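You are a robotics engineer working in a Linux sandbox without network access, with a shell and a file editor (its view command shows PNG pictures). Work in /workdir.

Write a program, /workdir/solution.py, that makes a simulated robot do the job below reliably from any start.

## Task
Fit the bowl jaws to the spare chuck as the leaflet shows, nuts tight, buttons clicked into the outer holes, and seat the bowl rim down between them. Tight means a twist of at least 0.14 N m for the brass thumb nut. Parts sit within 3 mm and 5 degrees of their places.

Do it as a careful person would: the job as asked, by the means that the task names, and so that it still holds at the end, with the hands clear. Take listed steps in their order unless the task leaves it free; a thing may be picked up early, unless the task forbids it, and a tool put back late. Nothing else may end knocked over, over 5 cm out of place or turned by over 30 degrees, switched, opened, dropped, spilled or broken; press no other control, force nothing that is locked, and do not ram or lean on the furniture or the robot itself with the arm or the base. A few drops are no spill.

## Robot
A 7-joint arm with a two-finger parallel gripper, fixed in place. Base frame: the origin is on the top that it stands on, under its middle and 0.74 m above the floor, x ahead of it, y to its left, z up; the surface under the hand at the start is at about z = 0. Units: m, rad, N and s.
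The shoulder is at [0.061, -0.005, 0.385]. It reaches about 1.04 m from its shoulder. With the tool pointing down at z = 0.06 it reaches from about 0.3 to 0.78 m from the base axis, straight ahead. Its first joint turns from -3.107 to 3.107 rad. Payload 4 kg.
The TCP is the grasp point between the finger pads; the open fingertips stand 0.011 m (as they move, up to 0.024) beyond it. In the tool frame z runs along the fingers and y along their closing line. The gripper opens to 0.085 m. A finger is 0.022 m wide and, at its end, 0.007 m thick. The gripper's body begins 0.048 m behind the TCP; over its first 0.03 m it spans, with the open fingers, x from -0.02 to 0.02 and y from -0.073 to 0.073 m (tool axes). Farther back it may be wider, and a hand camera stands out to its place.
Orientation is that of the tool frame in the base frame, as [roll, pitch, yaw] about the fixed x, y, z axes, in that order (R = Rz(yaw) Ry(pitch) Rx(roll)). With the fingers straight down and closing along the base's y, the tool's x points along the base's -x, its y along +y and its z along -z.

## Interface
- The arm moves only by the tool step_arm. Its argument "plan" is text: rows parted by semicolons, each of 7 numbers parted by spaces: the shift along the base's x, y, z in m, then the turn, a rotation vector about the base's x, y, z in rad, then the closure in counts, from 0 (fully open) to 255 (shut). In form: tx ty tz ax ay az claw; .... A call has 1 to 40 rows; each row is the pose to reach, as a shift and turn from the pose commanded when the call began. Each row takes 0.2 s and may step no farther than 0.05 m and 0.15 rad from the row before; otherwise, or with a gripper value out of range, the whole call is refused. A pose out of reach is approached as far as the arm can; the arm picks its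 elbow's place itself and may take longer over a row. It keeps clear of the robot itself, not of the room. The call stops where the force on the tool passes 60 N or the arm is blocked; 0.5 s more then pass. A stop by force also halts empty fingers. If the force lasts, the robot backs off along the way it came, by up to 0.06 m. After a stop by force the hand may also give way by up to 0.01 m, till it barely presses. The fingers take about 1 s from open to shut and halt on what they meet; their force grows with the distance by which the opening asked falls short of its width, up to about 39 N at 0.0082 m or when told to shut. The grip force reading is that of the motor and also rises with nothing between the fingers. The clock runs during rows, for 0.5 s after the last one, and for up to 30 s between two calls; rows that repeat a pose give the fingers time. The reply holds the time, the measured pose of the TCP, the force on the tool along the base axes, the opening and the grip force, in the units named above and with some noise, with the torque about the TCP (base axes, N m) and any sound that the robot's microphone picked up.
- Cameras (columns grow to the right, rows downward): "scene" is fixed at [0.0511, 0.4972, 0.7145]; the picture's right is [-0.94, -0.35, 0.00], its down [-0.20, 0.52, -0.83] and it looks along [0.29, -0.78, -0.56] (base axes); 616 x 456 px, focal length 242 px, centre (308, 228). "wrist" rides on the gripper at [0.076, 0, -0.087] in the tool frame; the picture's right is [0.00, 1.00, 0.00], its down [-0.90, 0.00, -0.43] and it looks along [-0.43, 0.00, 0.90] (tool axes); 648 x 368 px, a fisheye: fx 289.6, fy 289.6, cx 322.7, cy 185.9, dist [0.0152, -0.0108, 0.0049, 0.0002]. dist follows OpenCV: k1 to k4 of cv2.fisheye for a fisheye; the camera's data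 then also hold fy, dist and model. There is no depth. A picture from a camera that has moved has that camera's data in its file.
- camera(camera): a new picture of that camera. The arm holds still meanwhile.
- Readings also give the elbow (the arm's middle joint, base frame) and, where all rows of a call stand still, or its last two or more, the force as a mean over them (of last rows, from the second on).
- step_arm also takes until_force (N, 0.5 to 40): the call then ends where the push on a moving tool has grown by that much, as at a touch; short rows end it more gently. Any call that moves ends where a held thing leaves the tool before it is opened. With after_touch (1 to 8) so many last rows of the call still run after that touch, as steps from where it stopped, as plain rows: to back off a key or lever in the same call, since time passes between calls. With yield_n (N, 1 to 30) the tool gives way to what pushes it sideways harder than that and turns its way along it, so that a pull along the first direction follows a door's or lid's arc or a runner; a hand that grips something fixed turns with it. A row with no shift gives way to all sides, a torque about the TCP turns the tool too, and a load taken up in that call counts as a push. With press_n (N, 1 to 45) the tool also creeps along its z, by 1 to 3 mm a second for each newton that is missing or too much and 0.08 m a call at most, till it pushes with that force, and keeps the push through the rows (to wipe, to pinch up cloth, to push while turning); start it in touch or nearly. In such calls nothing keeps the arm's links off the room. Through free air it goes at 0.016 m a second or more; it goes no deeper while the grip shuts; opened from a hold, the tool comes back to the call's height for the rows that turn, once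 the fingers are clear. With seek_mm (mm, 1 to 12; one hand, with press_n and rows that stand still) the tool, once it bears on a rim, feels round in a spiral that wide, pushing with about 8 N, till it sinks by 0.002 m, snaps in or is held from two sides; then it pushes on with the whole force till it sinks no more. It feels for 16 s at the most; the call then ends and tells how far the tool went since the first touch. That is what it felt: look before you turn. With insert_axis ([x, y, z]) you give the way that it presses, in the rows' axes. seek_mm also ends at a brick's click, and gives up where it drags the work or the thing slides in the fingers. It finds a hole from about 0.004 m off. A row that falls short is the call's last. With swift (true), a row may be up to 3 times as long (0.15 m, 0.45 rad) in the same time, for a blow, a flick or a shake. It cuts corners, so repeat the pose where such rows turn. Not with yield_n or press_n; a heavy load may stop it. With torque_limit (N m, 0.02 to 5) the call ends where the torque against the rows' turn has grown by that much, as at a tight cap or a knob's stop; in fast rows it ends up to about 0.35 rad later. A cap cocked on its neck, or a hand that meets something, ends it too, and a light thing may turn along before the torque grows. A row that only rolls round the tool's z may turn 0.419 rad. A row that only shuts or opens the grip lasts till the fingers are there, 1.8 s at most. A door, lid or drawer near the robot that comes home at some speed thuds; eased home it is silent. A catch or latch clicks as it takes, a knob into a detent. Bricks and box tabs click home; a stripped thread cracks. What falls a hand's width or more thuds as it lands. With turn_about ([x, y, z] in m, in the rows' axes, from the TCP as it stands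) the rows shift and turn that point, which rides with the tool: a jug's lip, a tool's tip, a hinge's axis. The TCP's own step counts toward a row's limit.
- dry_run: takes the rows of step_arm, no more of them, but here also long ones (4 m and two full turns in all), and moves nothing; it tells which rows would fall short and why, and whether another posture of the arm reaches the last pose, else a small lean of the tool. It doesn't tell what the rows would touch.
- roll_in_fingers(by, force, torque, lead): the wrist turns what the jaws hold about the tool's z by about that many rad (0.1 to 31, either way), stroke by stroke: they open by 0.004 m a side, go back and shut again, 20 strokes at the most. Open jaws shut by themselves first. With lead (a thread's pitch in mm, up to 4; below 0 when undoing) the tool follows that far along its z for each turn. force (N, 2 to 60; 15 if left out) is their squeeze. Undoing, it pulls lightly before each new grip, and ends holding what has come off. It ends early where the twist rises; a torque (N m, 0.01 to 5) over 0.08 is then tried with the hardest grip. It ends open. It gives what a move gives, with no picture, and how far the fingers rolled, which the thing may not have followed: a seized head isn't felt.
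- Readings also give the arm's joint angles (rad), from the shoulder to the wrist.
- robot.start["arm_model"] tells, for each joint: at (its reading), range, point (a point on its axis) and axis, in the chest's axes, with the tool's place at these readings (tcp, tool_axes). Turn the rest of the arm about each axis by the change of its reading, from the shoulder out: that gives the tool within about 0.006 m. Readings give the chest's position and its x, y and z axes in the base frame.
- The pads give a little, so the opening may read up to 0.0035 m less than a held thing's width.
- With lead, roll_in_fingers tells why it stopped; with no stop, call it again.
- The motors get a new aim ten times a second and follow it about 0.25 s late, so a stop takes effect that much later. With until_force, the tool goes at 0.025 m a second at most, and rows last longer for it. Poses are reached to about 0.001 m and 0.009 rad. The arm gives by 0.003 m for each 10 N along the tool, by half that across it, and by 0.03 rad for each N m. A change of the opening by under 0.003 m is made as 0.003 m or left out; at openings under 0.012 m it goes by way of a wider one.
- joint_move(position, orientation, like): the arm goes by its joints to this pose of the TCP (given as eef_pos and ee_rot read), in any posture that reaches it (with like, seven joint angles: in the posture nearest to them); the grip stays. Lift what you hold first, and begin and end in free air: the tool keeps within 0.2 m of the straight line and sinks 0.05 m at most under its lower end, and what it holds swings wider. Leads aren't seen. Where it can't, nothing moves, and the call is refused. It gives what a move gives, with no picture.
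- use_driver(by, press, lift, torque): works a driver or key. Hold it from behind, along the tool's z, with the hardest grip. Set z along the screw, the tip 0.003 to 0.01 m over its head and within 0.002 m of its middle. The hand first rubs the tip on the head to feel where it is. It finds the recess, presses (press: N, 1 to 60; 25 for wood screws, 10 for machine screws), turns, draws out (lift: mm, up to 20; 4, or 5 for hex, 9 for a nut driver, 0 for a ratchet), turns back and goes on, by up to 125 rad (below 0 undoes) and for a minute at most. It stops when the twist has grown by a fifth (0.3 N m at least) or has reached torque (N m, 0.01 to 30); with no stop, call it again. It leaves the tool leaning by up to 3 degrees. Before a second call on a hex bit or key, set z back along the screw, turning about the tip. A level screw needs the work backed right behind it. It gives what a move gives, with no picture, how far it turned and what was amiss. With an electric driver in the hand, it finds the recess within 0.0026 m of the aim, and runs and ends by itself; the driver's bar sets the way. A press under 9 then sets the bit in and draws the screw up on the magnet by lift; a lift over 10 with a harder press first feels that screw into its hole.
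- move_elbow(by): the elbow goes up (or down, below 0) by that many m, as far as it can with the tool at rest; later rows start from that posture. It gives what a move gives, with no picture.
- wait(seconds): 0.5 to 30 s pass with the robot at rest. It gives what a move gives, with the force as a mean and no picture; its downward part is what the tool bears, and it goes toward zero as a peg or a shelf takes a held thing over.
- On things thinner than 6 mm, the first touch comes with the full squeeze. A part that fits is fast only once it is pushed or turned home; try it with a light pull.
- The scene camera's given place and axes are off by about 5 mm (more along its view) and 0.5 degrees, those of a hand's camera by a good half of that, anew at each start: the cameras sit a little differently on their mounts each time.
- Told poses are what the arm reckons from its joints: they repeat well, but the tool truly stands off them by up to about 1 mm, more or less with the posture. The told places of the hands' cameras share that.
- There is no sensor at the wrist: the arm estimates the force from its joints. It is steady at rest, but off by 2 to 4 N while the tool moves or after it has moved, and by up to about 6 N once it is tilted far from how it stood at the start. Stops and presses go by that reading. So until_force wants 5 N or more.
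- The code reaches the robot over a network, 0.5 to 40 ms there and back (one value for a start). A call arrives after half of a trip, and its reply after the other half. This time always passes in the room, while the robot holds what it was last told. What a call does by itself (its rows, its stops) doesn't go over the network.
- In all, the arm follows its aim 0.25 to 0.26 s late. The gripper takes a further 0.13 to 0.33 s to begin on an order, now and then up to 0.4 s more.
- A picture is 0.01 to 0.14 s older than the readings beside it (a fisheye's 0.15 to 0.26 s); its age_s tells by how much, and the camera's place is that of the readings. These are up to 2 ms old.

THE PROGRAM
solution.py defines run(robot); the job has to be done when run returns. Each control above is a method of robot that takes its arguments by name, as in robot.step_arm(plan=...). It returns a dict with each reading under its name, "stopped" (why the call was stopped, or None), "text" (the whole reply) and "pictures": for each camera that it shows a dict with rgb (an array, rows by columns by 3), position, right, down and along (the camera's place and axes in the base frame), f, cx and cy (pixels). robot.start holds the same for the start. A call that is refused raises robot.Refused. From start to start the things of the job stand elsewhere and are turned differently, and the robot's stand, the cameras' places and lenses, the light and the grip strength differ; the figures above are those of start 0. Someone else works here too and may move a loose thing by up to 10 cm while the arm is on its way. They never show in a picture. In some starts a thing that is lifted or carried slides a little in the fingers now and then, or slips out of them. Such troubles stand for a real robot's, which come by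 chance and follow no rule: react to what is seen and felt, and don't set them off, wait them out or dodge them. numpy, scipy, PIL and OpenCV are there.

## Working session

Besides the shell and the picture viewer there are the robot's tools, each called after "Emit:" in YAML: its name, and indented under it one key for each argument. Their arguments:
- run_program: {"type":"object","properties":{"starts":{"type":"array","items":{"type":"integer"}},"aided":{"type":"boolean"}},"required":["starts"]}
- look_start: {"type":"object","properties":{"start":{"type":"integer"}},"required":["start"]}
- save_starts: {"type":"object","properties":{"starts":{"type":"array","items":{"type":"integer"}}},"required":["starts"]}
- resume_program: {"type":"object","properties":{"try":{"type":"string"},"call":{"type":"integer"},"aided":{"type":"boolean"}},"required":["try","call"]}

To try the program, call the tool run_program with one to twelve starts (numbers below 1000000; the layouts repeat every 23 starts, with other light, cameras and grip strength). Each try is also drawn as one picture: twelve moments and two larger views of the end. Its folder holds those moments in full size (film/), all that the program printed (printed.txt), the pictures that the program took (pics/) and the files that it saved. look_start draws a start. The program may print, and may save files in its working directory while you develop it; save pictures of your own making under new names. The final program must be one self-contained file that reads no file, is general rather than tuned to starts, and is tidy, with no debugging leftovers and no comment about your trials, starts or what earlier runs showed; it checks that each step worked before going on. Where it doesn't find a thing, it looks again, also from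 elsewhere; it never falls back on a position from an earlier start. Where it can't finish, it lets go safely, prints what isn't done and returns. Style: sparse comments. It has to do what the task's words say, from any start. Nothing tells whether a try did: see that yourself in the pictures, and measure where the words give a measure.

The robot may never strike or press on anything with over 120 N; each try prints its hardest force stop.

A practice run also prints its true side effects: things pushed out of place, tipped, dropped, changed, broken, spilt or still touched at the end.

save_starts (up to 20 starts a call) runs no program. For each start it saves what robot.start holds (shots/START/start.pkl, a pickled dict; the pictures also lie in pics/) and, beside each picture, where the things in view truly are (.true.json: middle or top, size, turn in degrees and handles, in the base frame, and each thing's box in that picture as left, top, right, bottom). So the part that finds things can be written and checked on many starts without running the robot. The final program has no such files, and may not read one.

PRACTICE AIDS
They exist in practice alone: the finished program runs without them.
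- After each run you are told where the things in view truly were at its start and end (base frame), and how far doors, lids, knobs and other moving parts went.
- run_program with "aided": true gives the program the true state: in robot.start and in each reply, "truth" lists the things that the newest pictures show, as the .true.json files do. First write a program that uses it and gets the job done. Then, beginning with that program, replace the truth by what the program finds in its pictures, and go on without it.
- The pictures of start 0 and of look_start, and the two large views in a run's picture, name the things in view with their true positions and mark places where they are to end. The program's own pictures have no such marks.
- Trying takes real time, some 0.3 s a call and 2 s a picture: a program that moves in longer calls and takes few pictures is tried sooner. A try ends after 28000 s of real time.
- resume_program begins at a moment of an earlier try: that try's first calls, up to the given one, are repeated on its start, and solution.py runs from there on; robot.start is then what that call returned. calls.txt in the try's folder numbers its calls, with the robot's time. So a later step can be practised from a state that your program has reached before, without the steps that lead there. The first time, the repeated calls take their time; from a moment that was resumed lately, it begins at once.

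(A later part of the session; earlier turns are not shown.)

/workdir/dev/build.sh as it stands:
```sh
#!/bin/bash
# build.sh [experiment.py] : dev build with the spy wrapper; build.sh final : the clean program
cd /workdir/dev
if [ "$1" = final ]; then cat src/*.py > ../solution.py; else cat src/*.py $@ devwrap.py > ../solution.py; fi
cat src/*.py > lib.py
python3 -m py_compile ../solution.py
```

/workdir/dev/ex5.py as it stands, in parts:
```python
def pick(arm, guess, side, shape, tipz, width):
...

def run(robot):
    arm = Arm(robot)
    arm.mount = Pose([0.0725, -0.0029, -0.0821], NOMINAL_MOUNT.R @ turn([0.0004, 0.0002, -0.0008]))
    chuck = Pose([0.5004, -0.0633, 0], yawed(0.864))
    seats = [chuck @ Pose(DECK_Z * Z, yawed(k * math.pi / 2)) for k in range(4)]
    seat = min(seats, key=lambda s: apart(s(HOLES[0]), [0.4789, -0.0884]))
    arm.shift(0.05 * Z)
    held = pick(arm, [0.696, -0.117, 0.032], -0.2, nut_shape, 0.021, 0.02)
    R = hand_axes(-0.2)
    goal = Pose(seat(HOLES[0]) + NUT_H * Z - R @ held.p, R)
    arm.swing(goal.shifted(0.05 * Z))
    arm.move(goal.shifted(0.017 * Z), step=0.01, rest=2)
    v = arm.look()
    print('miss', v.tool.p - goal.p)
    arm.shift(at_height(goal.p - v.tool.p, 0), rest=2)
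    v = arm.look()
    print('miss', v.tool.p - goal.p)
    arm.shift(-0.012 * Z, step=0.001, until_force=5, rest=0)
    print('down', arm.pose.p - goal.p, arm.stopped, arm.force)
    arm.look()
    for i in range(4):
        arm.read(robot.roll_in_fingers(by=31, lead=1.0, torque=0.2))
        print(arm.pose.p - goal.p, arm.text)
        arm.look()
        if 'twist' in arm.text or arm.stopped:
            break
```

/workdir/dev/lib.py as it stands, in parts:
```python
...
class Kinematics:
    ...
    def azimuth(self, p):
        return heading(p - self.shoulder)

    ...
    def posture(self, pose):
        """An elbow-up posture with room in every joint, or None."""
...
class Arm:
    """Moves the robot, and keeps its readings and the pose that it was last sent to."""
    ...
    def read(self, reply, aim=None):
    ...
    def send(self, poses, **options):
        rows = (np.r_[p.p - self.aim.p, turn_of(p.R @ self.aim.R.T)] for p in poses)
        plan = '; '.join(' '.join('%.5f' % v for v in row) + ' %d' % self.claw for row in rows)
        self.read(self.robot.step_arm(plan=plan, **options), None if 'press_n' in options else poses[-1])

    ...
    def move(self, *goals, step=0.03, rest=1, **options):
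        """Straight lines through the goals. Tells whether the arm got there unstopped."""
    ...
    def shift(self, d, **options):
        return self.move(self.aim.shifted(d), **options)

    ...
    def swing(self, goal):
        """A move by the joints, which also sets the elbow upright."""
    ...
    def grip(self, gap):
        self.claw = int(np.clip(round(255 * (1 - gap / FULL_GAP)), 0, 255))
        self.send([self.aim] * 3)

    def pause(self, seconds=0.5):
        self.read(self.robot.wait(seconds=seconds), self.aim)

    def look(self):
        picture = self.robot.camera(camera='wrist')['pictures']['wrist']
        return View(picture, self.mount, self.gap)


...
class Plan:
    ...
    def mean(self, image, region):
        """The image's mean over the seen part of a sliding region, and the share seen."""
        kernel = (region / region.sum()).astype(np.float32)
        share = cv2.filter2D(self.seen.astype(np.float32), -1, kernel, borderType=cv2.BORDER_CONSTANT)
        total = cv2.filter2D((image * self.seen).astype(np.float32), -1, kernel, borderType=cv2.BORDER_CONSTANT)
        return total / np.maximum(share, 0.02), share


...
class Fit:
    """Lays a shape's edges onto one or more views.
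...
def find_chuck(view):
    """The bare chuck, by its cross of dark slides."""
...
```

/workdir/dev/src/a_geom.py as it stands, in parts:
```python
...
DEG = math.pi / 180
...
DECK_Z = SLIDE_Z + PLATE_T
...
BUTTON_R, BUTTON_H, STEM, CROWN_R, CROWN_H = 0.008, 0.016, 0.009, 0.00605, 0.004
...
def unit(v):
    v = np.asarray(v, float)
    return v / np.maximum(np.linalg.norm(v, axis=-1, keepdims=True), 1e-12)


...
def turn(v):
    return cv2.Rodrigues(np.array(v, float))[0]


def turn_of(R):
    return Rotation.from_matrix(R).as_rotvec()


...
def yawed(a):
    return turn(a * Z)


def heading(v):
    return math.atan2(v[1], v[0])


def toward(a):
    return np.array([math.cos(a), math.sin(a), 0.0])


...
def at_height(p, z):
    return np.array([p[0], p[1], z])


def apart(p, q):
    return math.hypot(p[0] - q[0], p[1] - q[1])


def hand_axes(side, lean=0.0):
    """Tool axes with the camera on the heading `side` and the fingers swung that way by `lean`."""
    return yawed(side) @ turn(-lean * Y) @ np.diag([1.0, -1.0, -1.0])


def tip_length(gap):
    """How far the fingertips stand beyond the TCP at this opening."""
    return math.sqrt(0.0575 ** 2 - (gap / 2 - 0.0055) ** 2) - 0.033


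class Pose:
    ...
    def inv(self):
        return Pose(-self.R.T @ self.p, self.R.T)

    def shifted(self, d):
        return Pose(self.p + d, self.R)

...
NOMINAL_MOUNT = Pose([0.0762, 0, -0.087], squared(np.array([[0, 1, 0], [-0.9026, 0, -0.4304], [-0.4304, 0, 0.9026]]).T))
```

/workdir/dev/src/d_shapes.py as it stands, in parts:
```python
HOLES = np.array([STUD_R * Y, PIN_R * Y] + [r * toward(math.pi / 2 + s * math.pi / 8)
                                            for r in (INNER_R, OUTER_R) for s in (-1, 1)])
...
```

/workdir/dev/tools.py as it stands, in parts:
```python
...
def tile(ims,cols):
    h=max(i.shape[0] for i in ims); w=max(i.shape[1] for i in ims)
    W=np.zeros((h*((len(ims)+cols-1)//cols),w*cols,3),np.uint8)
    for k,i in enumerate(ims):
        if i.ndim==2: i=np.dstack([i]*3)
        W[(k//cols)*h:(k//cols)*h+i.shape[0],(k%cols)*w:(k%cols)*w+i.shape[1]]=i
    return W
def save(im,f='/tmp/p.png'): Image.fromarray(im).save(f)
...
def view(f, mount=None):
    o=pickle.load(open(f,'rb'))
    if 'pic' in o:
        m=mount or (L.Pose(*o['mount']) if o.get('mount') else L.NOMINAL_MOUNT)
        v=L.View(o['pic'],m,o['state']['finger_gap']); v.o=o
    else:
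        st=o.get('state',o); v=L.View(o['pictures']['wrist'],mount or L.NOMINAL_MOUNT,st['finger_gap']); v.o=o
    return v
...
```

```bash
cd /workdir; tail -32 runs/012_start0/log.txt | cut -c1-420; cd dev; python3 -c "
from tools import *
fs=sorted(glob.glob('../runs/012_start0/v*.pkl')); print(fs)
vs=[view(f) for f in fs]
save(tile([cv2.resize(v.rgb[150:368,200:450],None,fx=2,fy=2,interpolation=cv2.INTER_CUBIC) for v in vs[2:]],4))
for v in vs:
    print([t for t in v.o['truth'] if 'nut' in t['name'] and t['centre'][2]>0.04])
"
```

```text
eef_pos: [0.4786, -0.089, 0.1197]
ee_rot: [-3.14, 0.0, 2.402]
contact_force: [-0.2, 1.7, -0.6]
mean force: [-0.21, 1.58, -0.72]
moment: [-0.15, 0.1, -0.01]
finger_gap: 0.0317
grip_force: 0.1
joint angles: [0.384, 0.902, 0.93, 1.944, -0.995, 0.845, -2.775]
elbow: [0.372, 0.1181, 0.642]
chest position: [0.0, 0.0, 0.3847]
chest axes: [[1.0, 0.0, 0.0], [0.0, 1.0, 0.0], [0.0, 0.0, 1.0]]
fingers rolled: 15.708
strokes: 6
24 camera wrist
25 roll_in_fingers {'by': 31, 'lead': 1.0, 'torque': 0.2}
     -> time_s: 314.9 | eef_pos: [0.4784, -0.0891, 0.1213] | ee_rot: [-3.133, 0.009, -2.229] | contact_force: [0.4, 0.5, -2.4] | mean force: [0.41, 0.39, -2.38] | moment: [0.11, 0.19, -0.06] | finger_gap: 0.0317 | grip_force: 0.1 | joint angles: [0.155, 0.756, 0.546, 1.95, -0.675, 0.613, -1.391] | fingers rolled: 5.603 | strokes: 4 | stopped: the twist at the wrist rose to the torque asked for
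## [ 0.0001 -0.0009  0.0055] time_s: 314.9
eef_pos: [0.4784, -0.0891, 0.1213]
ee_rot: [-3.133, 0.009, -2.229]
contact_force: [0.4, 0.5, -2.4]
mean force: [0.41, 0.39, -2.38]
moment: [0.11, 0.19, -0.06]
finger_gap: 0.0317
grip_force: 0.1
joint angles: [0.155, 0.756, 0.546, 1.95, -0.675, 0.613, -1.391]
elbow: [0.349, 0.039, 0.6891]
chest position: [0.0, 0.0, 0.3847]
chest axes: [[1.0, 0.0, 0.0], [0.0, 1.0, 0.0], [0.0, 0.0, 1.0]]
fingers rolled: 5.603
strokes: 4
stopped: the twist at the wrist rose to the torque asked for
26 camera wrist
['../runs/012_start0/v0005_wrist.pkl', '../runs/012_start0/v0007_wrist.pkl', '../runs/012_start0/v0010_wrist.pkl', '../runs/012_start0/v0012_wrist.pkl', '../runs/012_start0/v0016_wrist.pkl', '../runs/012_start0/v0018_wrist.pkl', '../runs/012_start0/v0020_wrist.pkl', '../runs/012_start0/v0022_wrist.pkl', '../runs/012_start0/v0024_wrist.pkl', '../runs/012_start0/v0026_wrist.pkl']
[]
[]
[]
[{'name': 'brass thumb nut', 'centre': [0.697, -0.116, 0.045], 'size': [0.021, 0.021, 0.014], 'yaw': 134.0, 'tilt': 0, 'foot_top_z': [0.038, 0.052]}]
[{'name': 'brass thumb nut', 'centre': [0.478, -0.088, 0.113], 'size': [0.021, 0.021, 0.014], 'yaw': 134.0, 'tilt': 0, 'foot_top_z': [0.106, 0.12]}]
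[{'name': 'brass thumb nut', 'centre': [0.478, -0.088, 0.113], 'size': [0.021, 0.021, 0.014], 'yaw': 134.0, 'tilt': 0, 'foot_top_z': [0.106, 0.12]}]
[{'name': 'brass thumb nut', 'centre': [0.479, -0.089, 0.103], 'size': [0.021, 0.021, 0.014], 'yaw': 132.0, 'tilt': 0, 'foot_top_z': [0.096, 0.11]}]
[{'name': 'brass thumb nut', 'centre': [0.479, -0.089, 0.1], 'size': [0.021, 0.021, 0.014], 'yaw': -81.0, 'tilt': 0, 'foot_top_z': [0.093, 0.107]}]
[{'name': 'brass thumb nut', 'centre': [0.479, -0.089, 0.098], 'size': [0.021, 0.021, 0.014], 'yaw': 94.0, 'tilt': 0, 'foot_top_z': [0.091, 0.105]}]
[{'name': 'brass thumb nut', 'centre': [0.479, -0.089, 0.097], 'size': [0.021, 0.021, 0.014], 'yaw': 127.0, 'tilt': 0, 'foot_top_z': [0.09, 0.104]}]
```

View /tmp/p.png

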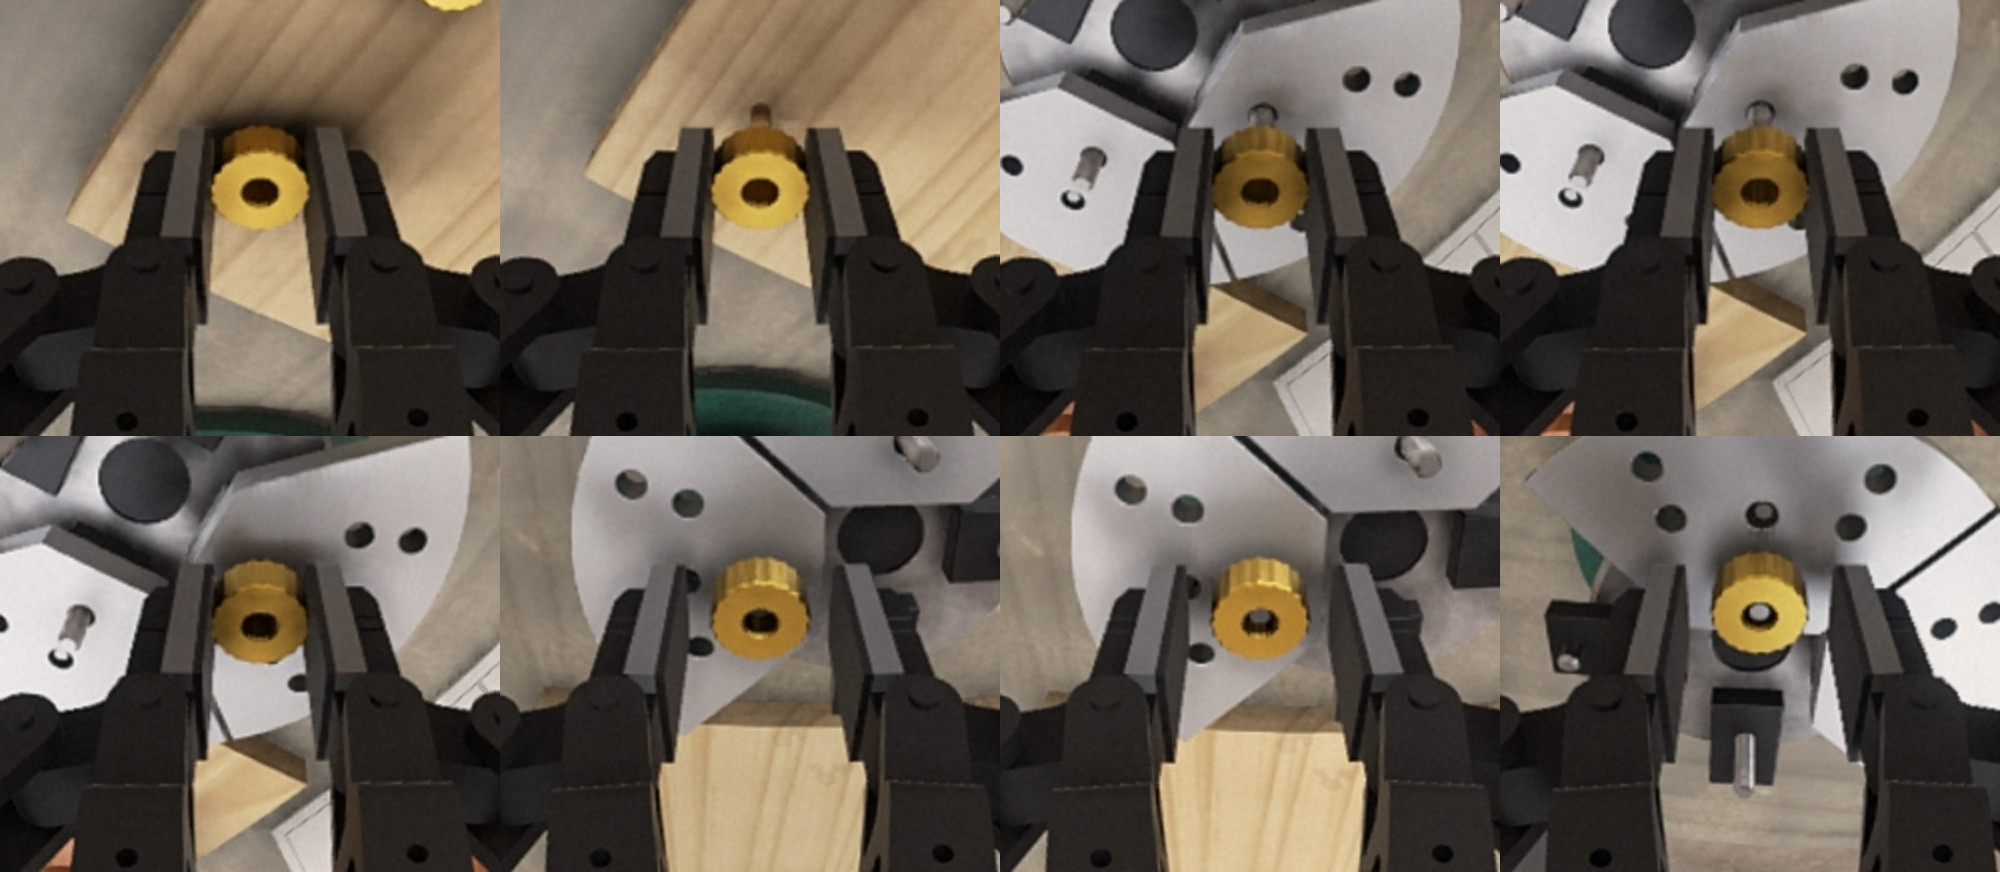

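```bash
cd /workdir/dev; tail -2 ../runs/012_start0/calls.txt; python3 - <<'EOF'
s=open('ex5.py').read()
head=s[:s.index('def run(robot):')]
open('expick.py','w').write(head)
EOF
cat > ex6.py <<'EOF'


def nutyaw(robot, arm):
    arm.look()
    return [(t['yaw'], t['foot_top_z']) for t in robot.truth if 'nut' in t['name'] and t['centre'][2] > 0.04]


def run(robot):
    arm = Arm(robot)
    arm.claw = 160
    arm.mount = Pose([0.0725, -0.0029, -0.0821], NOMINAL_MOUNT.R @ turn([0.0004, 0.0002, -0.0008]))
    arm.shift(-0.004 * Z, step=0.002)
    print(nutyaw(robot, arm), arm.reply['moment'])
    arm.grip(0)
    print(nutyaw(robot, arm), arm.reply['moment'], arm.reply['grip_force'])
    for i in range(16):
        arm.move(Pose(arm.aim.p, yawed(-0.03) @ arm.aim.R), rest=2)
        print(round(heading(arm.pose.R[:, 0]) / DEG, 1), nutyaw(robot, arm), arm.reply['moment'], [l for l in arm.text.split('\n') if 'sound' in l or 'stop' in l])
    arm.grip(0.032)
    print(nutyaw(robot, arm), arm.reply['moment'])
    for t in (0.3, 0.5, 1.0):
        arm.read(robot.roll_in_fingers(by=3, lead=1.0, torque=t))
        print(t, arm.pose.p, arm.text.split('\n')[-3:], nutyaw(robot, arm))
EOF
./build.sh exlib.py expick.py ex6.py
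```

```text
95 314.9 s roll_in_fingers
96 315.0 s camera
```

Emit:
resume_program:
  try: "012_start0"
  call: 96
  aided: true

```text
start 0: the program ran to its end; ended at 407 s after 44 calls; force stops 0; side effects: none; picture: runs/013_start0/film.png
truly, at the start (base frame, m): spare chuck middle [0.5, -0.064, 0.051], turned 139.0 degrees; jaw plate middle [0.751, -0.285, 0.023], turned 135.0 degrees; jaw plate middle [0.623, -0.167, 0.023], turned 126.0 degrees; jaw plate middle [0.725, -0.415, 0.021], turned 12.0 degrees; jaw plate middle [0.584, -0.26, 0.023], turned 135.0 degrees; turned bowl middle [0.285, 0.042, 0.046], turned 131.0 degrees; brass thumb nut middle [0.824, -0.244, 0.025], turned 135.0 degrees; rubber button middle [0.455, 0.091, 0.022], turned 131.0 degrees; rubber button middle [0.422, 0.129, 0.022], turned 131.0 degrees; brass thumb nut middle [0.781, -0.218, 0.025], turned -97.0 degrees; rubber button middle [0.389, 0.166, 0.022], turned 131.0 degrees; rubber button middle [0.357, 0.204, 0.022], turned 131.0 degrees; brass thumb nut middle [0.739, -0.159, 0.025], turned 135.0 degrees; rubber button middle [0.417, 0.058, 0.022], turned 131.0 degrees; rubber button middle [0.385, 0.096, 0.022], turned 131.0 degrees; brass thumb nut middle [0.696, -0.117, 0.025], turned 135.0 degrees
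truly, at the end (base frame, m): spare chuck middle [0.5, -0.064, 0.051], turned 139.0 degrees; jaw plate middle [0.751, -0.285, 0.023], turned 135.0 degrees; jaw plate middle [0.464, -0.033, 0.085], turned 50.0 degrees; jaw plate middle [0.725, -0.415, 0.021], turned 11.0 degrees; jaw plate middle [0.47, -0.1, 0.085], turned 139.0 degrees; turned bowl middle [0.285, 0.042, 0.046], turned 131.0 degrees; rubber button middle [0.455, 0.091, 0.022], turned 131.0 degrees; rubber button middle [0.422, 0.129, 0.022], turned 131.0 degrees; rubber button middle [0.389, 0.166, 0.022], turned 131.0 degrees; rubber button middle [0.357, 0.204, 0.022], turned 131.0 degrees; rubber button middle [0.417, 0.058, 0.022], turned 131.0 degrees; rubber button middle [0.385, 0.096, 0.022], turned 131.0 degrees; brass thumb nut middle [0.479, -0.089, 0.097], turned 119.0 degrees; rubber button middle [0.352, 0.134, 0.022], turned 131.0 degrees; rubber button middle [0.319, 0.171, 0.022], turned 131.0 degrees; bowl jaws leaflet middle [0.315, -0.273, 0.133], turned 133.0 degrees
[2] [(127.0, [0.09, 0.104])] [0.1, 0.05, -0.02]
[4] [(127.0, [0.09, 0.104])] [0.2, 0.06, 0.13] 38.8
[6] -128.8 [(127.0, [0.09, 0.104])] [-0.01, -0.2, 0.07] []
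[8] -130.4 [(127.0, [0.09, 0.104])] [0.19, -0.02, 0.12] []
[10] -132.1 [(126.0, [0.09, 0.104])] [0.13, -0.06, 0.36] []
[12] -133.7 [(125.0, [0.09, 0.104])] [0.13, -0.02, 0.33] []
[14] -135.6 [(124.0, [0.09, 0.104])] [-0.05, -0.01, 0.27] []
[16] -137.3 [(124.0, [0.09, 0.104])] [0.28, 0.06, 0.38] []
[18] -139.3 [(123.0, [0.09, 0.104])] [0.42, 0.02, 0.32] []
[20] -141.0 [(123.0, [0.09, 0.104])] [0.19, -0.14, 0.44] []
[22] -142.6 [(123.0, [0.09, 0.104])] [0.17, -0.11, 0.3] []
[24] -144.3 [(123.0, [0.09, 0.104])] [0.16, -0.04, 0.2] []
[26] -146.1 [(123.0, [0.09, 0.104])] [-0.11, 0.01, 0.16] []
[28] -147.7 [(122.0, [0.09, 0.104])] [-0.05, -0.16, 0.2] []
[30] -149.6 [(122.0, [0.09, 0.104])] [0.08, 0.04, 0.11] []
[32] -151.5 [(122.0, [0.09, 0.104])] [0.25, -0.03, 0.33] []
[34] -152.9 [(122.0, [0.09, 0.104])] [0.3, -0.09, 0.3] []
[36] -154.8 [(122.0, [0.09, 0.104])] [0.23, -0.05, 0.4] []
[38] [(122.0, [0.09, 0.104])] [0.28, 0.0, 0.32]
[40] 0.3 [ 0.4784 -0.0891  0.1169] ['fingers rolled: 1.012', 'strokes: 4', 'stopped: the twist at the wrist rose to the torque asked for'] [(121.0, [0.09, 0.104])]
[42] 0.5 [ 0.4789 -0.0889  0.1177] ['chest axes: [[1.0, 0.0, 0.0], [0.0, 1.0, 0.0], [0.0, 0.0, 1.0]]', 'fingers rolled: 3.002', 'strokes: 3'] [(120.0, [0.09, 0.104])]
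[44] 1.0 [ 0.4794 -0.0893  0.1179] ['chest axes: [[1.0, 0.0, 0.0], [0.0, 1.0, 0.0], [0.0, 0.0, 1.0]]', 'fingers rolled: 3.002', 'strokes: 2'] [(119.0, [0.09, 0.104])]
```

```bash
cd /workdir/dev; cat > ex6.py <<'EOF'


def nutyaw(robot, arm):
    arm.look()
    return [(t['yaw'], t['foot_top_z']) for t in robot.truth if 'nut' in t['name'] and t['centre'][2] > 0.04]


def moments(arm, n=12):
    m = []
    for i in range(n):
        arm.pause()
        m.append(arm.reply['moment'][2])
    return round(np.mean(m), 3), round(np.std(m), 3)


def run(robot):
    arm = Arm(robot)
    arm.claw = 160
    arm.mount = Pose([0.0725, -0.0029, -0.0821], NOMINAL_MOUNT.R @ turn([0.0004, 0.0002, -0.0008]))
    arm.shift(-0.004 * Z, step=0.002)
    for d in (-0.1, 0.1, 0.1, -0.1):
        arm.move(Pose(arm.aim.p, yawed(d) @ arm.aim.R), rest=2)
        print('open', d, moments(arm))
    arm.grip(0)
    print('shut', moments(arm))
    for d in (-0.03, -0.03, -0.03, -0.1, -0.1, 0.03, 0.03, 0.03, 0.06, 0.06, 0.06, 0.1, 0.1, 0.1, 0.1):
        arm.move(Pose(arm.aim.p, yawed(d) @ arm.aim.R), rest=2)
        print('shut', d, round(heading(arm.pose.R[:, 0]) / DEG, 1), moments(arm), nutyaw(robot, arm))
EOF
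./build.sh exlib.py expick.py ex6.py
```

```text
(no output)
```

Emit:
resume_program:
  try: "012_start0"
  call: 96
  aided: true

```text
start 0: the program ran to its end; ended at 590 s after 276 calls; force stops 0; side effects: bj nut3 is still touched; picture: runs/014_start0/film.png
truly, at the start (base frame, m): spare chuck middle [0.5, -0.064, 0.051], turned 139.0 degrees; jaw plate middle [0.751, -0.285, 0.023], turned 135.0 degrees; jaw plate middle [0.623, -0.167, 0.023], turned 126.0 degrees; jaw plate middle [0.725, -0.415, 0.021], turned 12.0 degrees; jaw plate middle [0.584, -0.26, 0.023], turned 135.0 degrees; turned bowl middle [0.285, 0.042, 0.046], turned 131.0 degrees; brass thumb nut middle [0.824, -0.244, 0.025], turned 135.0 degrees; rubber button middle [0.455, 0.091, 0.022], turned 131.0 degrees; rubber button middle [0.422, 0.129, 0.022], turned 131.0 degrees; brass thumb nut middle [0.781, -0.218, 0.025], turned -97.0 degrees; rubber button middle [0.389, 0.166, 0.022], turned 131.0 degrees; rubber button middle [0.357, 0.204, 0.022], turned 131.0 degrees; brass thumb nut middle [0.739, -0.159, 0.025], turned 135.0 degrees; rubber button middle [0.417, 0.058, 0.022], turned 131.0 degrees; rubber button middle [0.385, 0.096, 0.022], turned 131.0 degrees; brass thumb nut middle [0.696, -0.117, 0.025], turned 135.0 degrees
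truly, at the end (base frame, m): spare chuck middle [0.5, -0.064, 0.051], turned 139.0 degrees; jaw plate middle [0.751, -0.285, 0.023], turned 135.0 degrees; jaw plate middle [0.464, -0.033, 0.085], turned 50.0 degrees; jaw plate middle [0.47, -0.1, 0.085], turned 140.0 degrees; turned bowl middle [0.285, 0.042, 0.046], turned 131.0 degrees; brass thumb nut middle [0.824, -0.244, 0.025], turned 135.0 degrees; rubber button middle [0.422, 0.129, 0.022], turned 131.0 degrees; brass thumb nut middle [0.781, -0.218, 0.025], turned -97.0 degrees; rubber button middle [0.389, 0.166, 0.022], turned 131.0 degrees; rubber button middle [0.357, 0.204, 0.022], turned 131.0 degrees; brass thumb nut middle [0.739, -0.159, 0.025], turned 135.0 degrees; brass thumb nut middle [0.479, -0.089, 0.097], turned 148.0 degrees; rubber button middle [0.352, 0.134, 0.022], turned 131.0 degrees; rubber button middle [0.319, 0.171, 0.022], turned 131.0 degrees; bowl jaws leaflet middle [0.315, -0.273, 0.133], turned 133.0 degrees; button board middle [0.33, 0.082, 0.009], turned 131.0 degrees
[14] open -0.1 (np.float64(0.092), np.float64(0.007))
[27] open 0.1 (np.float64(-0.128), np.float64(0.008))
[40] open 0.1 (np.float64(-0.042), np.float64(0.006))
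[53] open -0.1 (np.float64(0.002), np.float64(0.008))
[66] shut (np.float64(0.063), np.float64(0.078))
[80] shut -0.03 -128.8 (np.float64(0.054), np.float64(0.106)) [(127.0, [0.09, 0.104])]
[94] shut -0.03 -130.3 (np.float64(0.229), np.float64(0.106)) [(127.0, [0.09, 0.104])]
[108] shut -0.03 -132.2 (np.float64(0.149), np.float64(0.064)) [(126.0, [0.09, 0.104])]
[122] shut -0.1 -137.8 (np.float64(0.283), np.float64(0.062)) [(122.0, [0.09, 0.104])]
[136] shut -0.1 -143.8 (np.float64(0.234), np.float64(0.082)) [(122.0, [0.09, 0.104])]
[150] shut 0.03 -142.6 (np.float64(0.135), np.float64(0.085)) [(122.0, [0.09, 0.104])]
[164] shut 0.03 -141.0 (np.float64(-0.004), np.float64(0.096)) [(122.0, [0.09, 0.104])]
[178] shut 0.03 -139.3 (np.float64(-0.063), np.float64(0.055)) [(122.0, [0.09, 0.104])]
[192] shut 0.06 -135.6 (np.float64(0.027), np.float64(0.103)) [(122.0, [0.09, 0.104])]
[206] shut 0.06 -132.3 (np.float64(0.017), np.float64(0.094)) [(123.0, [0.09, 0.104])]
[220] shut 0.06 -129.1 (np.float64(-0.153), np.float64(0.085)) [(123.0, [0.09, 0.104])]
[234] shut 0.1 -123.3 (np.float64(0.028), np.float64(0.064)) [(129.0, [0.09, 0.104])]
[248] shut 0.1 -117.4 (np.float64(0.066), np.float64(0.079)) [(136.0, [0.09, 0.104])]
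[262] shut 0.1 -111.4 (np.float64(-0.044), np.float64(0.054)) [(142.0, [0.09, 0.104])]
[276] shut 0.1 -105.8 (np.float64(-0.057), np.float64(0.03)) [(148.0, [0.09, 0.104])]
```

```bash
cd /workdir/dev; cat > ex7.py <<'EOF'


def tr(robot, arm):
    arm.look()
    return [(t['centre'], t['tilt'], t['foot_top_z']) for t in robot.truth if 'button' in t['name'] and t['centre'][2] > 0.04]


def extra(arm):
    return [l for l in arm.text.split('\n') if not l.startswith(('time', 'eef', 'ee_', 'mean', 'moment', 'joint', 'elbow', 'chest', 'truth'))]


def run(robot):
    arm = Arm(robot)
    arm.claw = 160
    arm.mount = Pose([0.0725, -0.0029, -0.0821], NOMINAL_MOUNT.R @ turn([0.0004, 0.0002, -0.0008]))
    chuck = Pose([0.5004, -0.0633, 0], yawed(0.864))
    seats = [chuck @ Pose(DECK_Z * Z, yawed(k * math.pi / 2)) for k in range(4)]
    seat = min(seats, key=lambda s: apart(s(HOLES[0]), [0.4789, -0.0884]))
    arm.shift(0.06 * Z)
    for hole, guess in ((4, [0.455, 0.091, 0.034]), (5, [0.422, 0.129, 0.034])):
        held = pick(arm, guess, 0.3, button_shape, 0.022, 0.016)
        held.p[2] = tip_length(0.016) - 0.012
        R = hand_axes(0.3)
        goal = Pose(seat(HOLES[hole]) + BUTTON_H * Z - R @ held.p, R)
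        arm.swing(goal.shifted(0.05 * Z))
        arm.move(goal.shifted(0.014 * Z), step=0.01, rest=2)
        v = arm.look()
        print('miss', v.tool.p - goal.p)
        arm.shift(at_height(goal.p - v.tool.p, 0), rest=2)
        v = arm.look()
        print('miss', v.tool.p - goal.p)
        arm.shift(-0.016 * Z, step=0.001, until_force=5, rest=0)
        print('down', arm.pose.p - goal.p, extra(arm), tr(robot, arm))
        if hole == 4:
            for i in range(10):
                arm.shift(-0.001 * Z, rest=2)
                print('push', arm.pose.p - goal.p, extra(arm), tr(robot, arm))
                if arm.force[2] > 25:
                    break
        else:
            arm.send([arm.aim] * 12, press_n=25)
            print('press', arm.pose.p - goal.p, extra(arm), tr(robot, arm))
        for i in range(3):
            arm.shift(0.001 * Z, rest=2)
            print('pull', arm.pose.p - goal.p, extra(arm), tr(robot, arm))
        arm.grip(0.03)
        arm.shift(0.05 * Z, rest=2)
        print(tr(robot, arm))
EOF
./build.sh exlib.py expick.py ex7.py
```

```text
(no output)
```

Emit:
resume_program:
  try: "012_start0"
  call: 96
  aided: true

```text
start 0: the program ran to its end; ended at 389 s after 79 calls; force stops 0; side effects: none; picture: runs/015_start0/film.png
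truly, at the start (base frame, m): spare chuck middle [0.5, -0.064, 0.051], turned 139.0 degrees; jaw plate middle [0.751, -0.285, 0.023], turned 135.0 degrees; jaw plate middle [0.623, -0.167, 0.023], turned 126.0 degrees; jaw plate middle [0.725, -0.415, 0.021], turned 12.0 degrees; jaw plate middle [0.584, -0.26, 0.023], turned 135.0 degrees; turned bowl middle [0.285, 0.042, 0.046], turned 131.0 degrees; brass thumb nut middle [0.824, -0.244, 0.025], turned 135.0 degrees; rubber button middle [0.455, 0.091, 0.022], turned 131.0 degrees; rubber button middle [0.422, 0.129, 0.022], turned 131.0 degrees; brass thumb nut middle [0.781, -0.218, 0.025], turned -97.0 degrees; rubber button middle [0.389, 0.166, 0.022], turned 131.0 degrees; rubber button middle [0.357, 0.204, 0.022], turned 131.0 degrees; brass thumb nut middle [0.739, -0.159, 0.025], turned 135.0 degrees; rubber button middle [0.417, 0.058, 0.022], turned 131.0 degrees; rubber button middle [0.385, 0.096, 0.022], turned 131.0 degrees; brass thumb nut middle [0.696, -0.117, 0.025], turned 135.0 degrees
truly, at the end (base frame, m): spare chuck middle [0.5, -0.064, 0.051], turned 139.0 degrees; jaw plate middle [0.751, -0.285, 0.023], turned 135.0 degrees; jaw plate middle [0.464, -0.033, 0.085], turned 50.0 degrees; jaw plate middle [0.725, -0.415, 0.021], turned 11.0 degrees; jaw plate middle [0.47, -0.1, 0.085], turned 140.0 degrees; turned bowl middle [0.285, 0.042, 0.046], turned 131.0 degrees; rubber button middle [0.443, -0.094, 0.094], turned 131.0 degrees; rubber button middle [0.481, -0.126, 0.094], turned 132.0 degrees; brass thumb nut middle [0.781, -0.218, 0.025], turned -97.0 degrees; rubber button middle [0.389, 0.166, 0.022], turned 131.0 degrees; rubber button middle [0.356, 0.204, 0.022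], turned 131.0 degrees; brass thumb nut middle [0.739, -0.159, 0.025], turned 135.0 degrees; rubber button middle [0.417, 0.058, 0.022], turned 131.0 degrees; rubber button middle [0.385, 0.096, 0.022], turned 131.0 degrees; brass thumb nut middle [0.479, -0.089, 0.097], turned 127.0 degrees; rubber button middle [0.352, 0.134, 0.022], turned 131.0 degrees
001 -0.0007  0.0042] ['contact_force: [-3.1, -0.3, 11.6]', 'finger_gap: 0.016', 'grip_force: 38.3'] [([0.443, -0.094, 0.097], 0, [0.085, 0.11])]
[40] push [-0.0001 -0.001   0.0005] ['contact_force: [-2.1, 0.6, 6.6]', 'finger_gap: 0.016', 'grip_force: 39.0', 'heard: snap'] [([0.443, -0.094, 0.094], 0, [0.081, 0.106])]
[42] pull [-0.0001 -0.001   0.0005] ['contact_force: [-1.7, 0.8, 5.5]', 'finger_gap: 0.016', 'grip_force: 38.5'] [([0.443, -0.094, 0.094], 0, [0.081, 0.106])]
[44] pull [-0.0001 -0.001   0.0005] ['contact_force: [-1.3, 0.6, 3.3]', 'finger_gap: 0.016', 'grip_force: 38.5'] [([0.443, -0.094, 0.094], 0, [0.081, 0.106])]
[46] pull [-0.0001 -0.0009  0.0005] ['contact_force: [-0.1, -1.4, 1.1]', 'finger_gap: 0.016', 'grip_force: 38.4'] [([0.443, -0.094, 0.094], 0, [0.081, 0.106])]
[49] [([0.443, -0.094, 0.094], 0, [0.081, 0.106])]
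[53] seen 0.9459459459459459 74 [0.4227 0.1292 0.034 ]
[55] seen 0.9594594594594594 74 [0.4227 0.1297 0.034 ]
[58] held 0.9761904761904762 42 [-0.0006  0.      0.0118] [-0.0055 -0.0016  1.    ] 0.016
[60] held 0.9523809523809523 42 [-0.0005  0.      0.0118] [-0.005   0.0002  1.    ] 0.016
[64] miss [-0.0001  0.0006  0.0141]
[66] miss [ 0.0003 -0.0004  0.0141]
[68] down [ 0.0002 -0.001   0.0075] ['contact_force: [0.7, -0.6, 1.1]', 'finger_gap: 0.016', 'grip_force: 38.4', "stopped in row 10: the force on the tool changed by as much as was asked; the commanded pose now lies on the row's line, as far along as the tool got"] [([0.443, -0.094, 0.094], 0, [0.081, 0.106]), ([0.48, -0.126, 0.101], 0, [0.089, 0.114])]
[70] press [ 0.001  -0.0008 -0.0004] ['contact_force: [-6.1, 1.2, 25.4]', 'finger_gap: 0.016', 'grip_force: 39.3', 'heard: snap'] [([0.443, -0.094, 0.094], 0, [0.081, 0.106]), ([0.481, -0.126, 0.094], 3, [0.081, 0.107])]
[72] pull [ 0.001  -0.0008 -0.0004] ['contact_force: [-4.9, 0.1, 23.0]', 'finger_gap: 0.016', 'grip_force: 38.7'] [([0.443, -0.094, 0.094], 0, [0.081, 0.106]), ([0.481, -0.126, 0.094], 3, [0.081, 0.107])]
[74] pull [ 0.001  -0.0008 -0.0004] ['contact_force: [-4.3, -0.2, 21.0]', 'finger_gap: 0.016', 'grip_force: 38.8'] [([0.443, -0.094, 0.094], 0, [0.081, 0.106]), ([0.481, -0.126, 0.094], 3, [0.081, 0.107])]
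[76] pull [ 0.001  -0.0008 -0.0005] ['contact_force: [-3.6, -0.3, 19.1]', 'finger_gap: 0.016', 'grip_force: 39.1'] [([0.443, -0.094, 0.094], 0, [0.081, 0.106]), ([0.481, -0.126, 0.094], 3, [0.081, 0.107])]
[79] [([0.443, -0.094, 0.094], 0, [0.081, 0.106]), ([0.481, -0.126, 0.094], 3, [0.081, 0.107])]
```

```bash
cd /workdir; head -22 runs/015_start0/printed.txt | cut -c1-330; cd dev; python3 -c "
from tools import *
fs=sorted(glob.glob('../runs/015_start0/v*.pkl')); print(len(fs))
vs=[view(f) for f in fs]
save(tile([cv2.resize(v.rgb[100:368,170:480],None,fx=1.6,fy=1.6,interpolation=cv2.INTER_CUBIC) for v in [vs[i] for i in (3,5,6,-13,-7,-6,-5,-1)]],4))
"
```

```text
[5] seen 0.9459459459459459 74 [0.4554 0.0916 0.034 ]
[7] seen 0.9324324324324325 74 [0.4556 0.0917 0.034 ]
[10] held 0.9523809523809523 42 [-0.0007  0.      0.0126] [-0.0149 -0.0047  0.9999] 0.016
[12] held 0.9523809523809523 42 [-0.0008  0.      0.0127] [-0.01   -0.0048  0.9999] 0.016
[16] miss [0.0003 0.0006 0.0137]
[18] miss [0.0004 0.0006 0.0138]
[20] down [-0.0002 -0.001   0.0071] ['contact_force: [-0.1, 0.0, -0.2]', 'finger_gap: 0.016', 'grip_force: 38.6', "stopped in row 11: the force on the tool changed by as much as was asked; the commanded pose now lies on the row's line, as far along as the tool got"] [([0.443, -0.094, 0.1], 0, [0.088, 0.113])]
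[22] push [-0.0002 -0.001   0.0071] ['contact_force: [-0.3, 0.3, 1.2]', 'finger_gap: 0.016', 'grip_force: 39.0'] [([0.443, -0.094, 0.1], 0, [0.088, 0.113])]
[24] push [-0.0001 -0.0011  0.007 ] ['contact_force: [-1.0, 0.4, 3.4]', 'finger_gap: 0.016', 'grip_force: 38.7'] [([0.443, -0.094, 0.1], 0, [0.088, 0.113])]
[26] push [-0.0001 -0.0011  0.0066] ['contact_force: [-1.5, 0.5, 5.2]', 'finger_gap: 0.016', 'grip_force: 38.6'] [([0.443, -0.094, 0.1], 0, [0.087, 0.112])]
[28] push [-0.     -0.0009  0.0058] ['contact_force: [-1.4, 0.8, 5.6]', 'finger_gap: 0.016', 'grip_force: 38.7'] [([0.443, -0.094, 0.099], 0, [0.086, 0.111])]
[30] push [-0.     -0.0009  0.0055] ['contact_force: [-2.0, 0.9, 7.2]', 'finger_gap: 0.016', 'grip_force: 38.6'] [([0.443, -0.094, 0.098], 0, [0.086, 0.111])]
[32] push [-0.     -0.0009  0.0054] ['contact_force: [-2.2, 1.0, 7.9]', 'finger_gap: 0.016', 'grip_force: 39.2'] [([0.443, -0.094, 0.098], 0, [0.086, 0.111])]
[34] push [-0.     -0.0006  0.0047] ['contact_force: [-2.4, 1.1, 9.3]', 'finger_gap: 0.016', 'grip_force: 38.7'] [([0.443, -0.094, 0.098], 0, [0.085, 0.11])]
[36] push [ 0.0001 -0.0006  0.0042] ['contact_force: [-3.0, 1.1, 11.2]', 'finger_gap: 0.016', 'grip_force: 38.7'] [([0.443, -0.094, 0.097], 0, [0.085, 0.11])]
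[38] push [ 0.0001 -0.0007  0.0042] ['contact_force: [-3.1, -0.3, 11.6]', 'finger_gap: 0.016', 'grip_force: 38.3'] [([0.443, -0.094, 0.097], 0, [0.085, 0.11])]
[40] push [-0.0001 -0.001   0.0005] ['contact_force: [-2.1, 0.6, 6.6]', 'finger_gap: 0.016', 'grip_force: 39.0', 'heard: snap'] [([0.443, -0.094, 0.094], 0, [0.081, 0.106])]
[42] pull [-0.0001 -0.001   0.0005] ['contact_force: [-1.7, 0.8, 5.5]', 'finger_gap: 0.016', 'grip_force: 38.5'] [([0.443, -0.094, 0.094], 0, [0.081, 0.106])]
[44] pull [-0.0001 -0.001   0.0005] ['contact_force: [-1.3, 0.6, 3.3]', 'finger_gap: 0.016', 'grip_force: 38.5'] [([0.443, -0.094, 0.094], 0, [0.081, 0.106])]
[46] pull [-0.0001 -0.0009  0.0005] ['contact_force: [-0.1, -1.4, 1.1]', 'finger_gap: 0.016', 'grip_force: 38.4'] [([0.443, -0.094, 0.094], 0, [0.081, 0.106])]
[49] [([0.443, -0.094, 0.094], 0, [0.081, 0.106])]
[53] seen 0.9459459459459459 74 [0.4227 0.1292 0.034 ]
33
```

View /tmp/p.png

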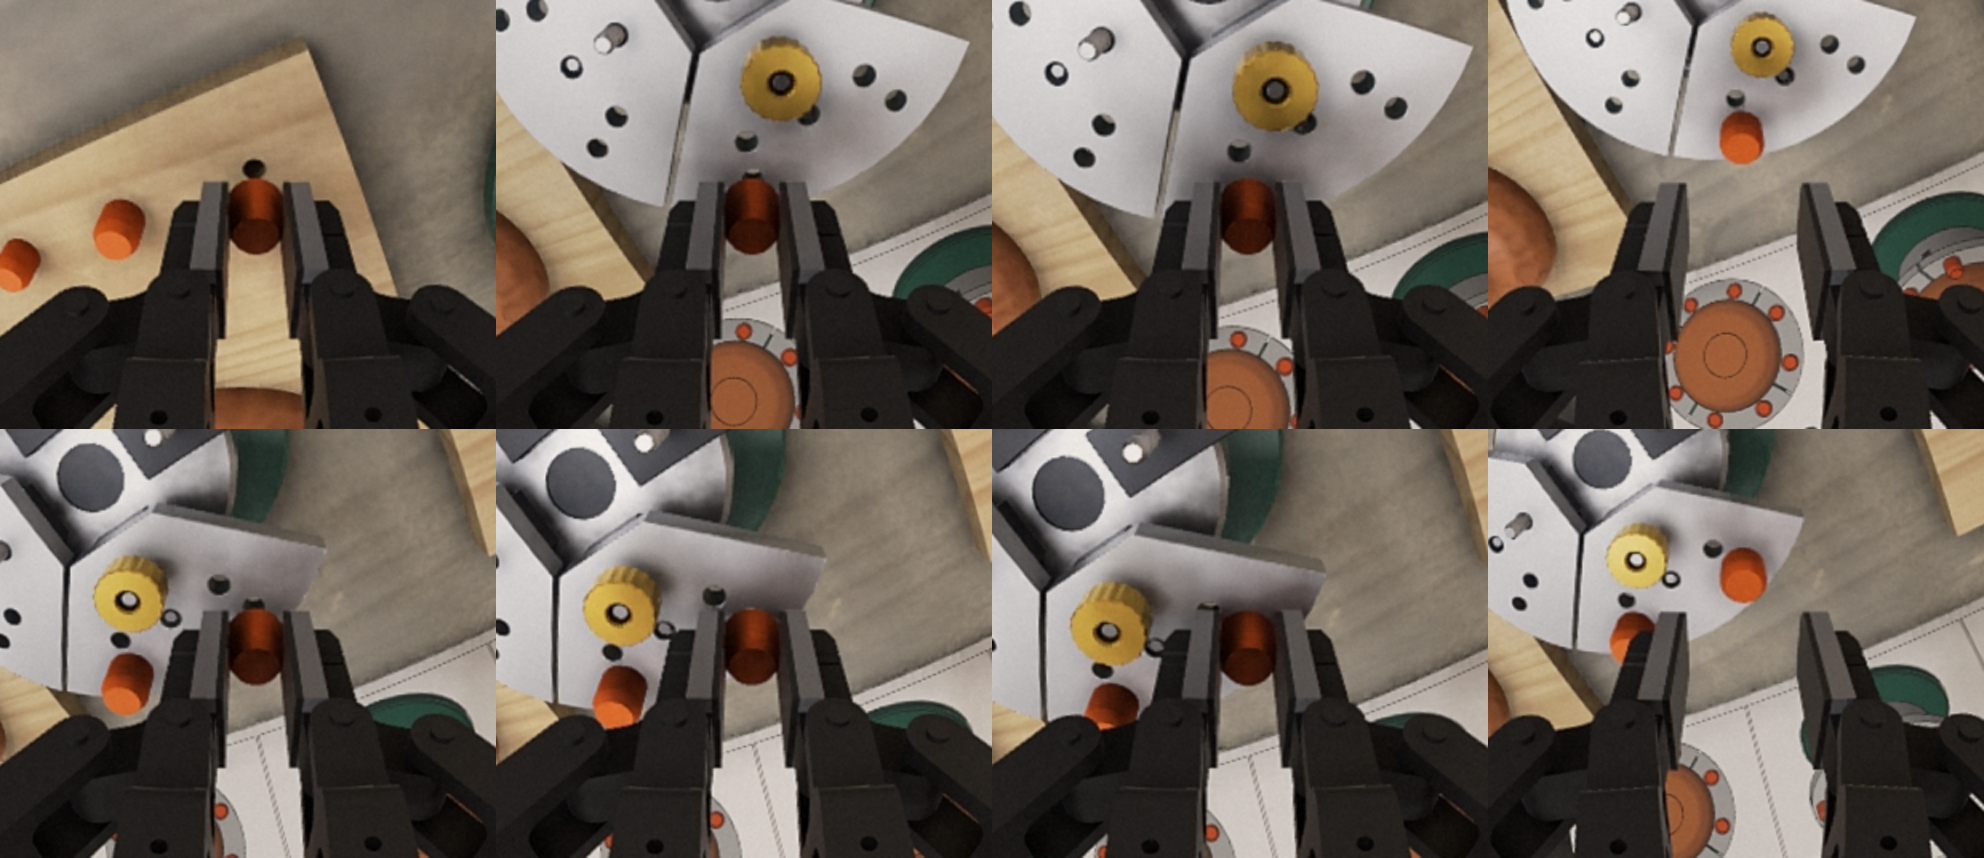

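```bash
cd /workdir/dev; cat > ex8.py <<'EOF'


def vantage(arm, point, eye):
    for pull in np.arange(0, 0.3, 0.03):
        az = arm.kin.azimuth(eye)
        r = apart(eye, arm.kin.shoulder)
        at = eye - toward(az) * pull * (1 if r > 0.5 else -1)
        best = None
        for side in (0, 0.8, -0.8, 1.6, -1.6, 2.4, -2.4):
            for lean in np.arange(0, 1.0, 0.15):
                R = hand_axes(az + side, lean)
                pose = Pose(at - R @ arm.mount.p, R)
                q = unit((pose @ arm.mount).inv()(point))
                cost = abs(q[1] + 0.1) + 0.5 * abs(q[0]) + 0.1 * abs(side)
                if abs(q[1] + 0.1) < 0.3 and q[2] > 0.7 and (best is None or cost < best[0]) and arm.kin.posture(pose) is not None:
                    best = cost, pose
        if best:
            return best[1]


def run(robot):
    arm = Arm(robot)
    things = {}

    def look():
        arm.pause()
        v = arm.look()
        for t in robot.truth:
            things[t['name'], tuple(np.round(t['centre'], 2))] = t
        return v

    def named(n):
        return [np.array(t['centre']) for (k, _), t in things.items() if n in k]
    look()
    arm.move(Pose(at_height(arm.aim.p, 0.35), arm.aim.R))
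    az0 = arm.kin.azimuth(arm.pose.p)
    chuck = None
    for d in (0, 0.7, -0.7):
        arm.swing(Pose(arm.kin.shoulder * [1, 1, 0] + 0.42 * toward(az0 + d) + 0.35 * Z, hand_axes(az0 + d, 0.44)))
        c = find_chuck(look())
        print('chuck', d, c and c.p)
        chuck = chuck or c
    az = arm.kin.azimuth(chuck.p)
    views = []
    arm.swing(Pose(at_height(chuck.p, 0.34) - 0.03 * toward(az), hand_axes(az, 0.3)))
    look()
    for side, h, off, lat in ((0, 0.22, 0.03, 0), (-1.8, 0.155, 0.04, 0.0), (-0.7, 0.15, 0.03, 0.06), (0.7, 0.15, 0.04, -0.06), (1.8, 0.155, 0.03, 0)):
        goal = Pose(at_height(chuck.p, h) - off * toward(az + side) + lat * toward(az + side + math.pi / 2), hand_axes(az + side))
        arm.swing(goal)
        views.append(look())
    fit = Fit(views, chuck_shape, chuck, [0.01, 0.01, 0, 0, 0, 0.1], (10, 8, 6, 4, 2.5, 1.5, 1.5), mount=arm.mount)
    arm.mount, chuck = fit.mount, fit.pose
    print('cal', fit.match, fit.count, fit.mount.p, turn_of(NOMINAL_MOUNT.R.T @ fit.mount.R), chuck.p, heading(chuck.R[:, 0]))
    arm.swing(Pose(at_height(chuck.p, 0.3) - 0.03 * toward(az), hand_axes(az, 0.3)))
    mid = np.mean(named('rubber') + named('turned'), 0)
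    arm.swing(vantage(arm, mid, at_height(mid, 0.38)))
    look()
    mid = np.mean(named('plate') + named('nut'), 0)
    arm.swing(vantage(arm, mid, at_height(mid, 0.38)))
    look()
    mid = (named('jaw board') or [mid])[0]
    for t in list(things.values()):
        if 'plate' in t['name'] and t['foot_top_z'][0] < 0.017:
            p = np.array(t['centre'])
            for out in (0.0, 0.08):
                arm.swing(vantage(arm, p, at_height(p + out * unit(p - mid), 0.27)))
                look()
    import json
    json.dump(list(things.values()), open('things.json', 'w'))
EOF
./build.sh ex8.py
```

```text
(no output)
```

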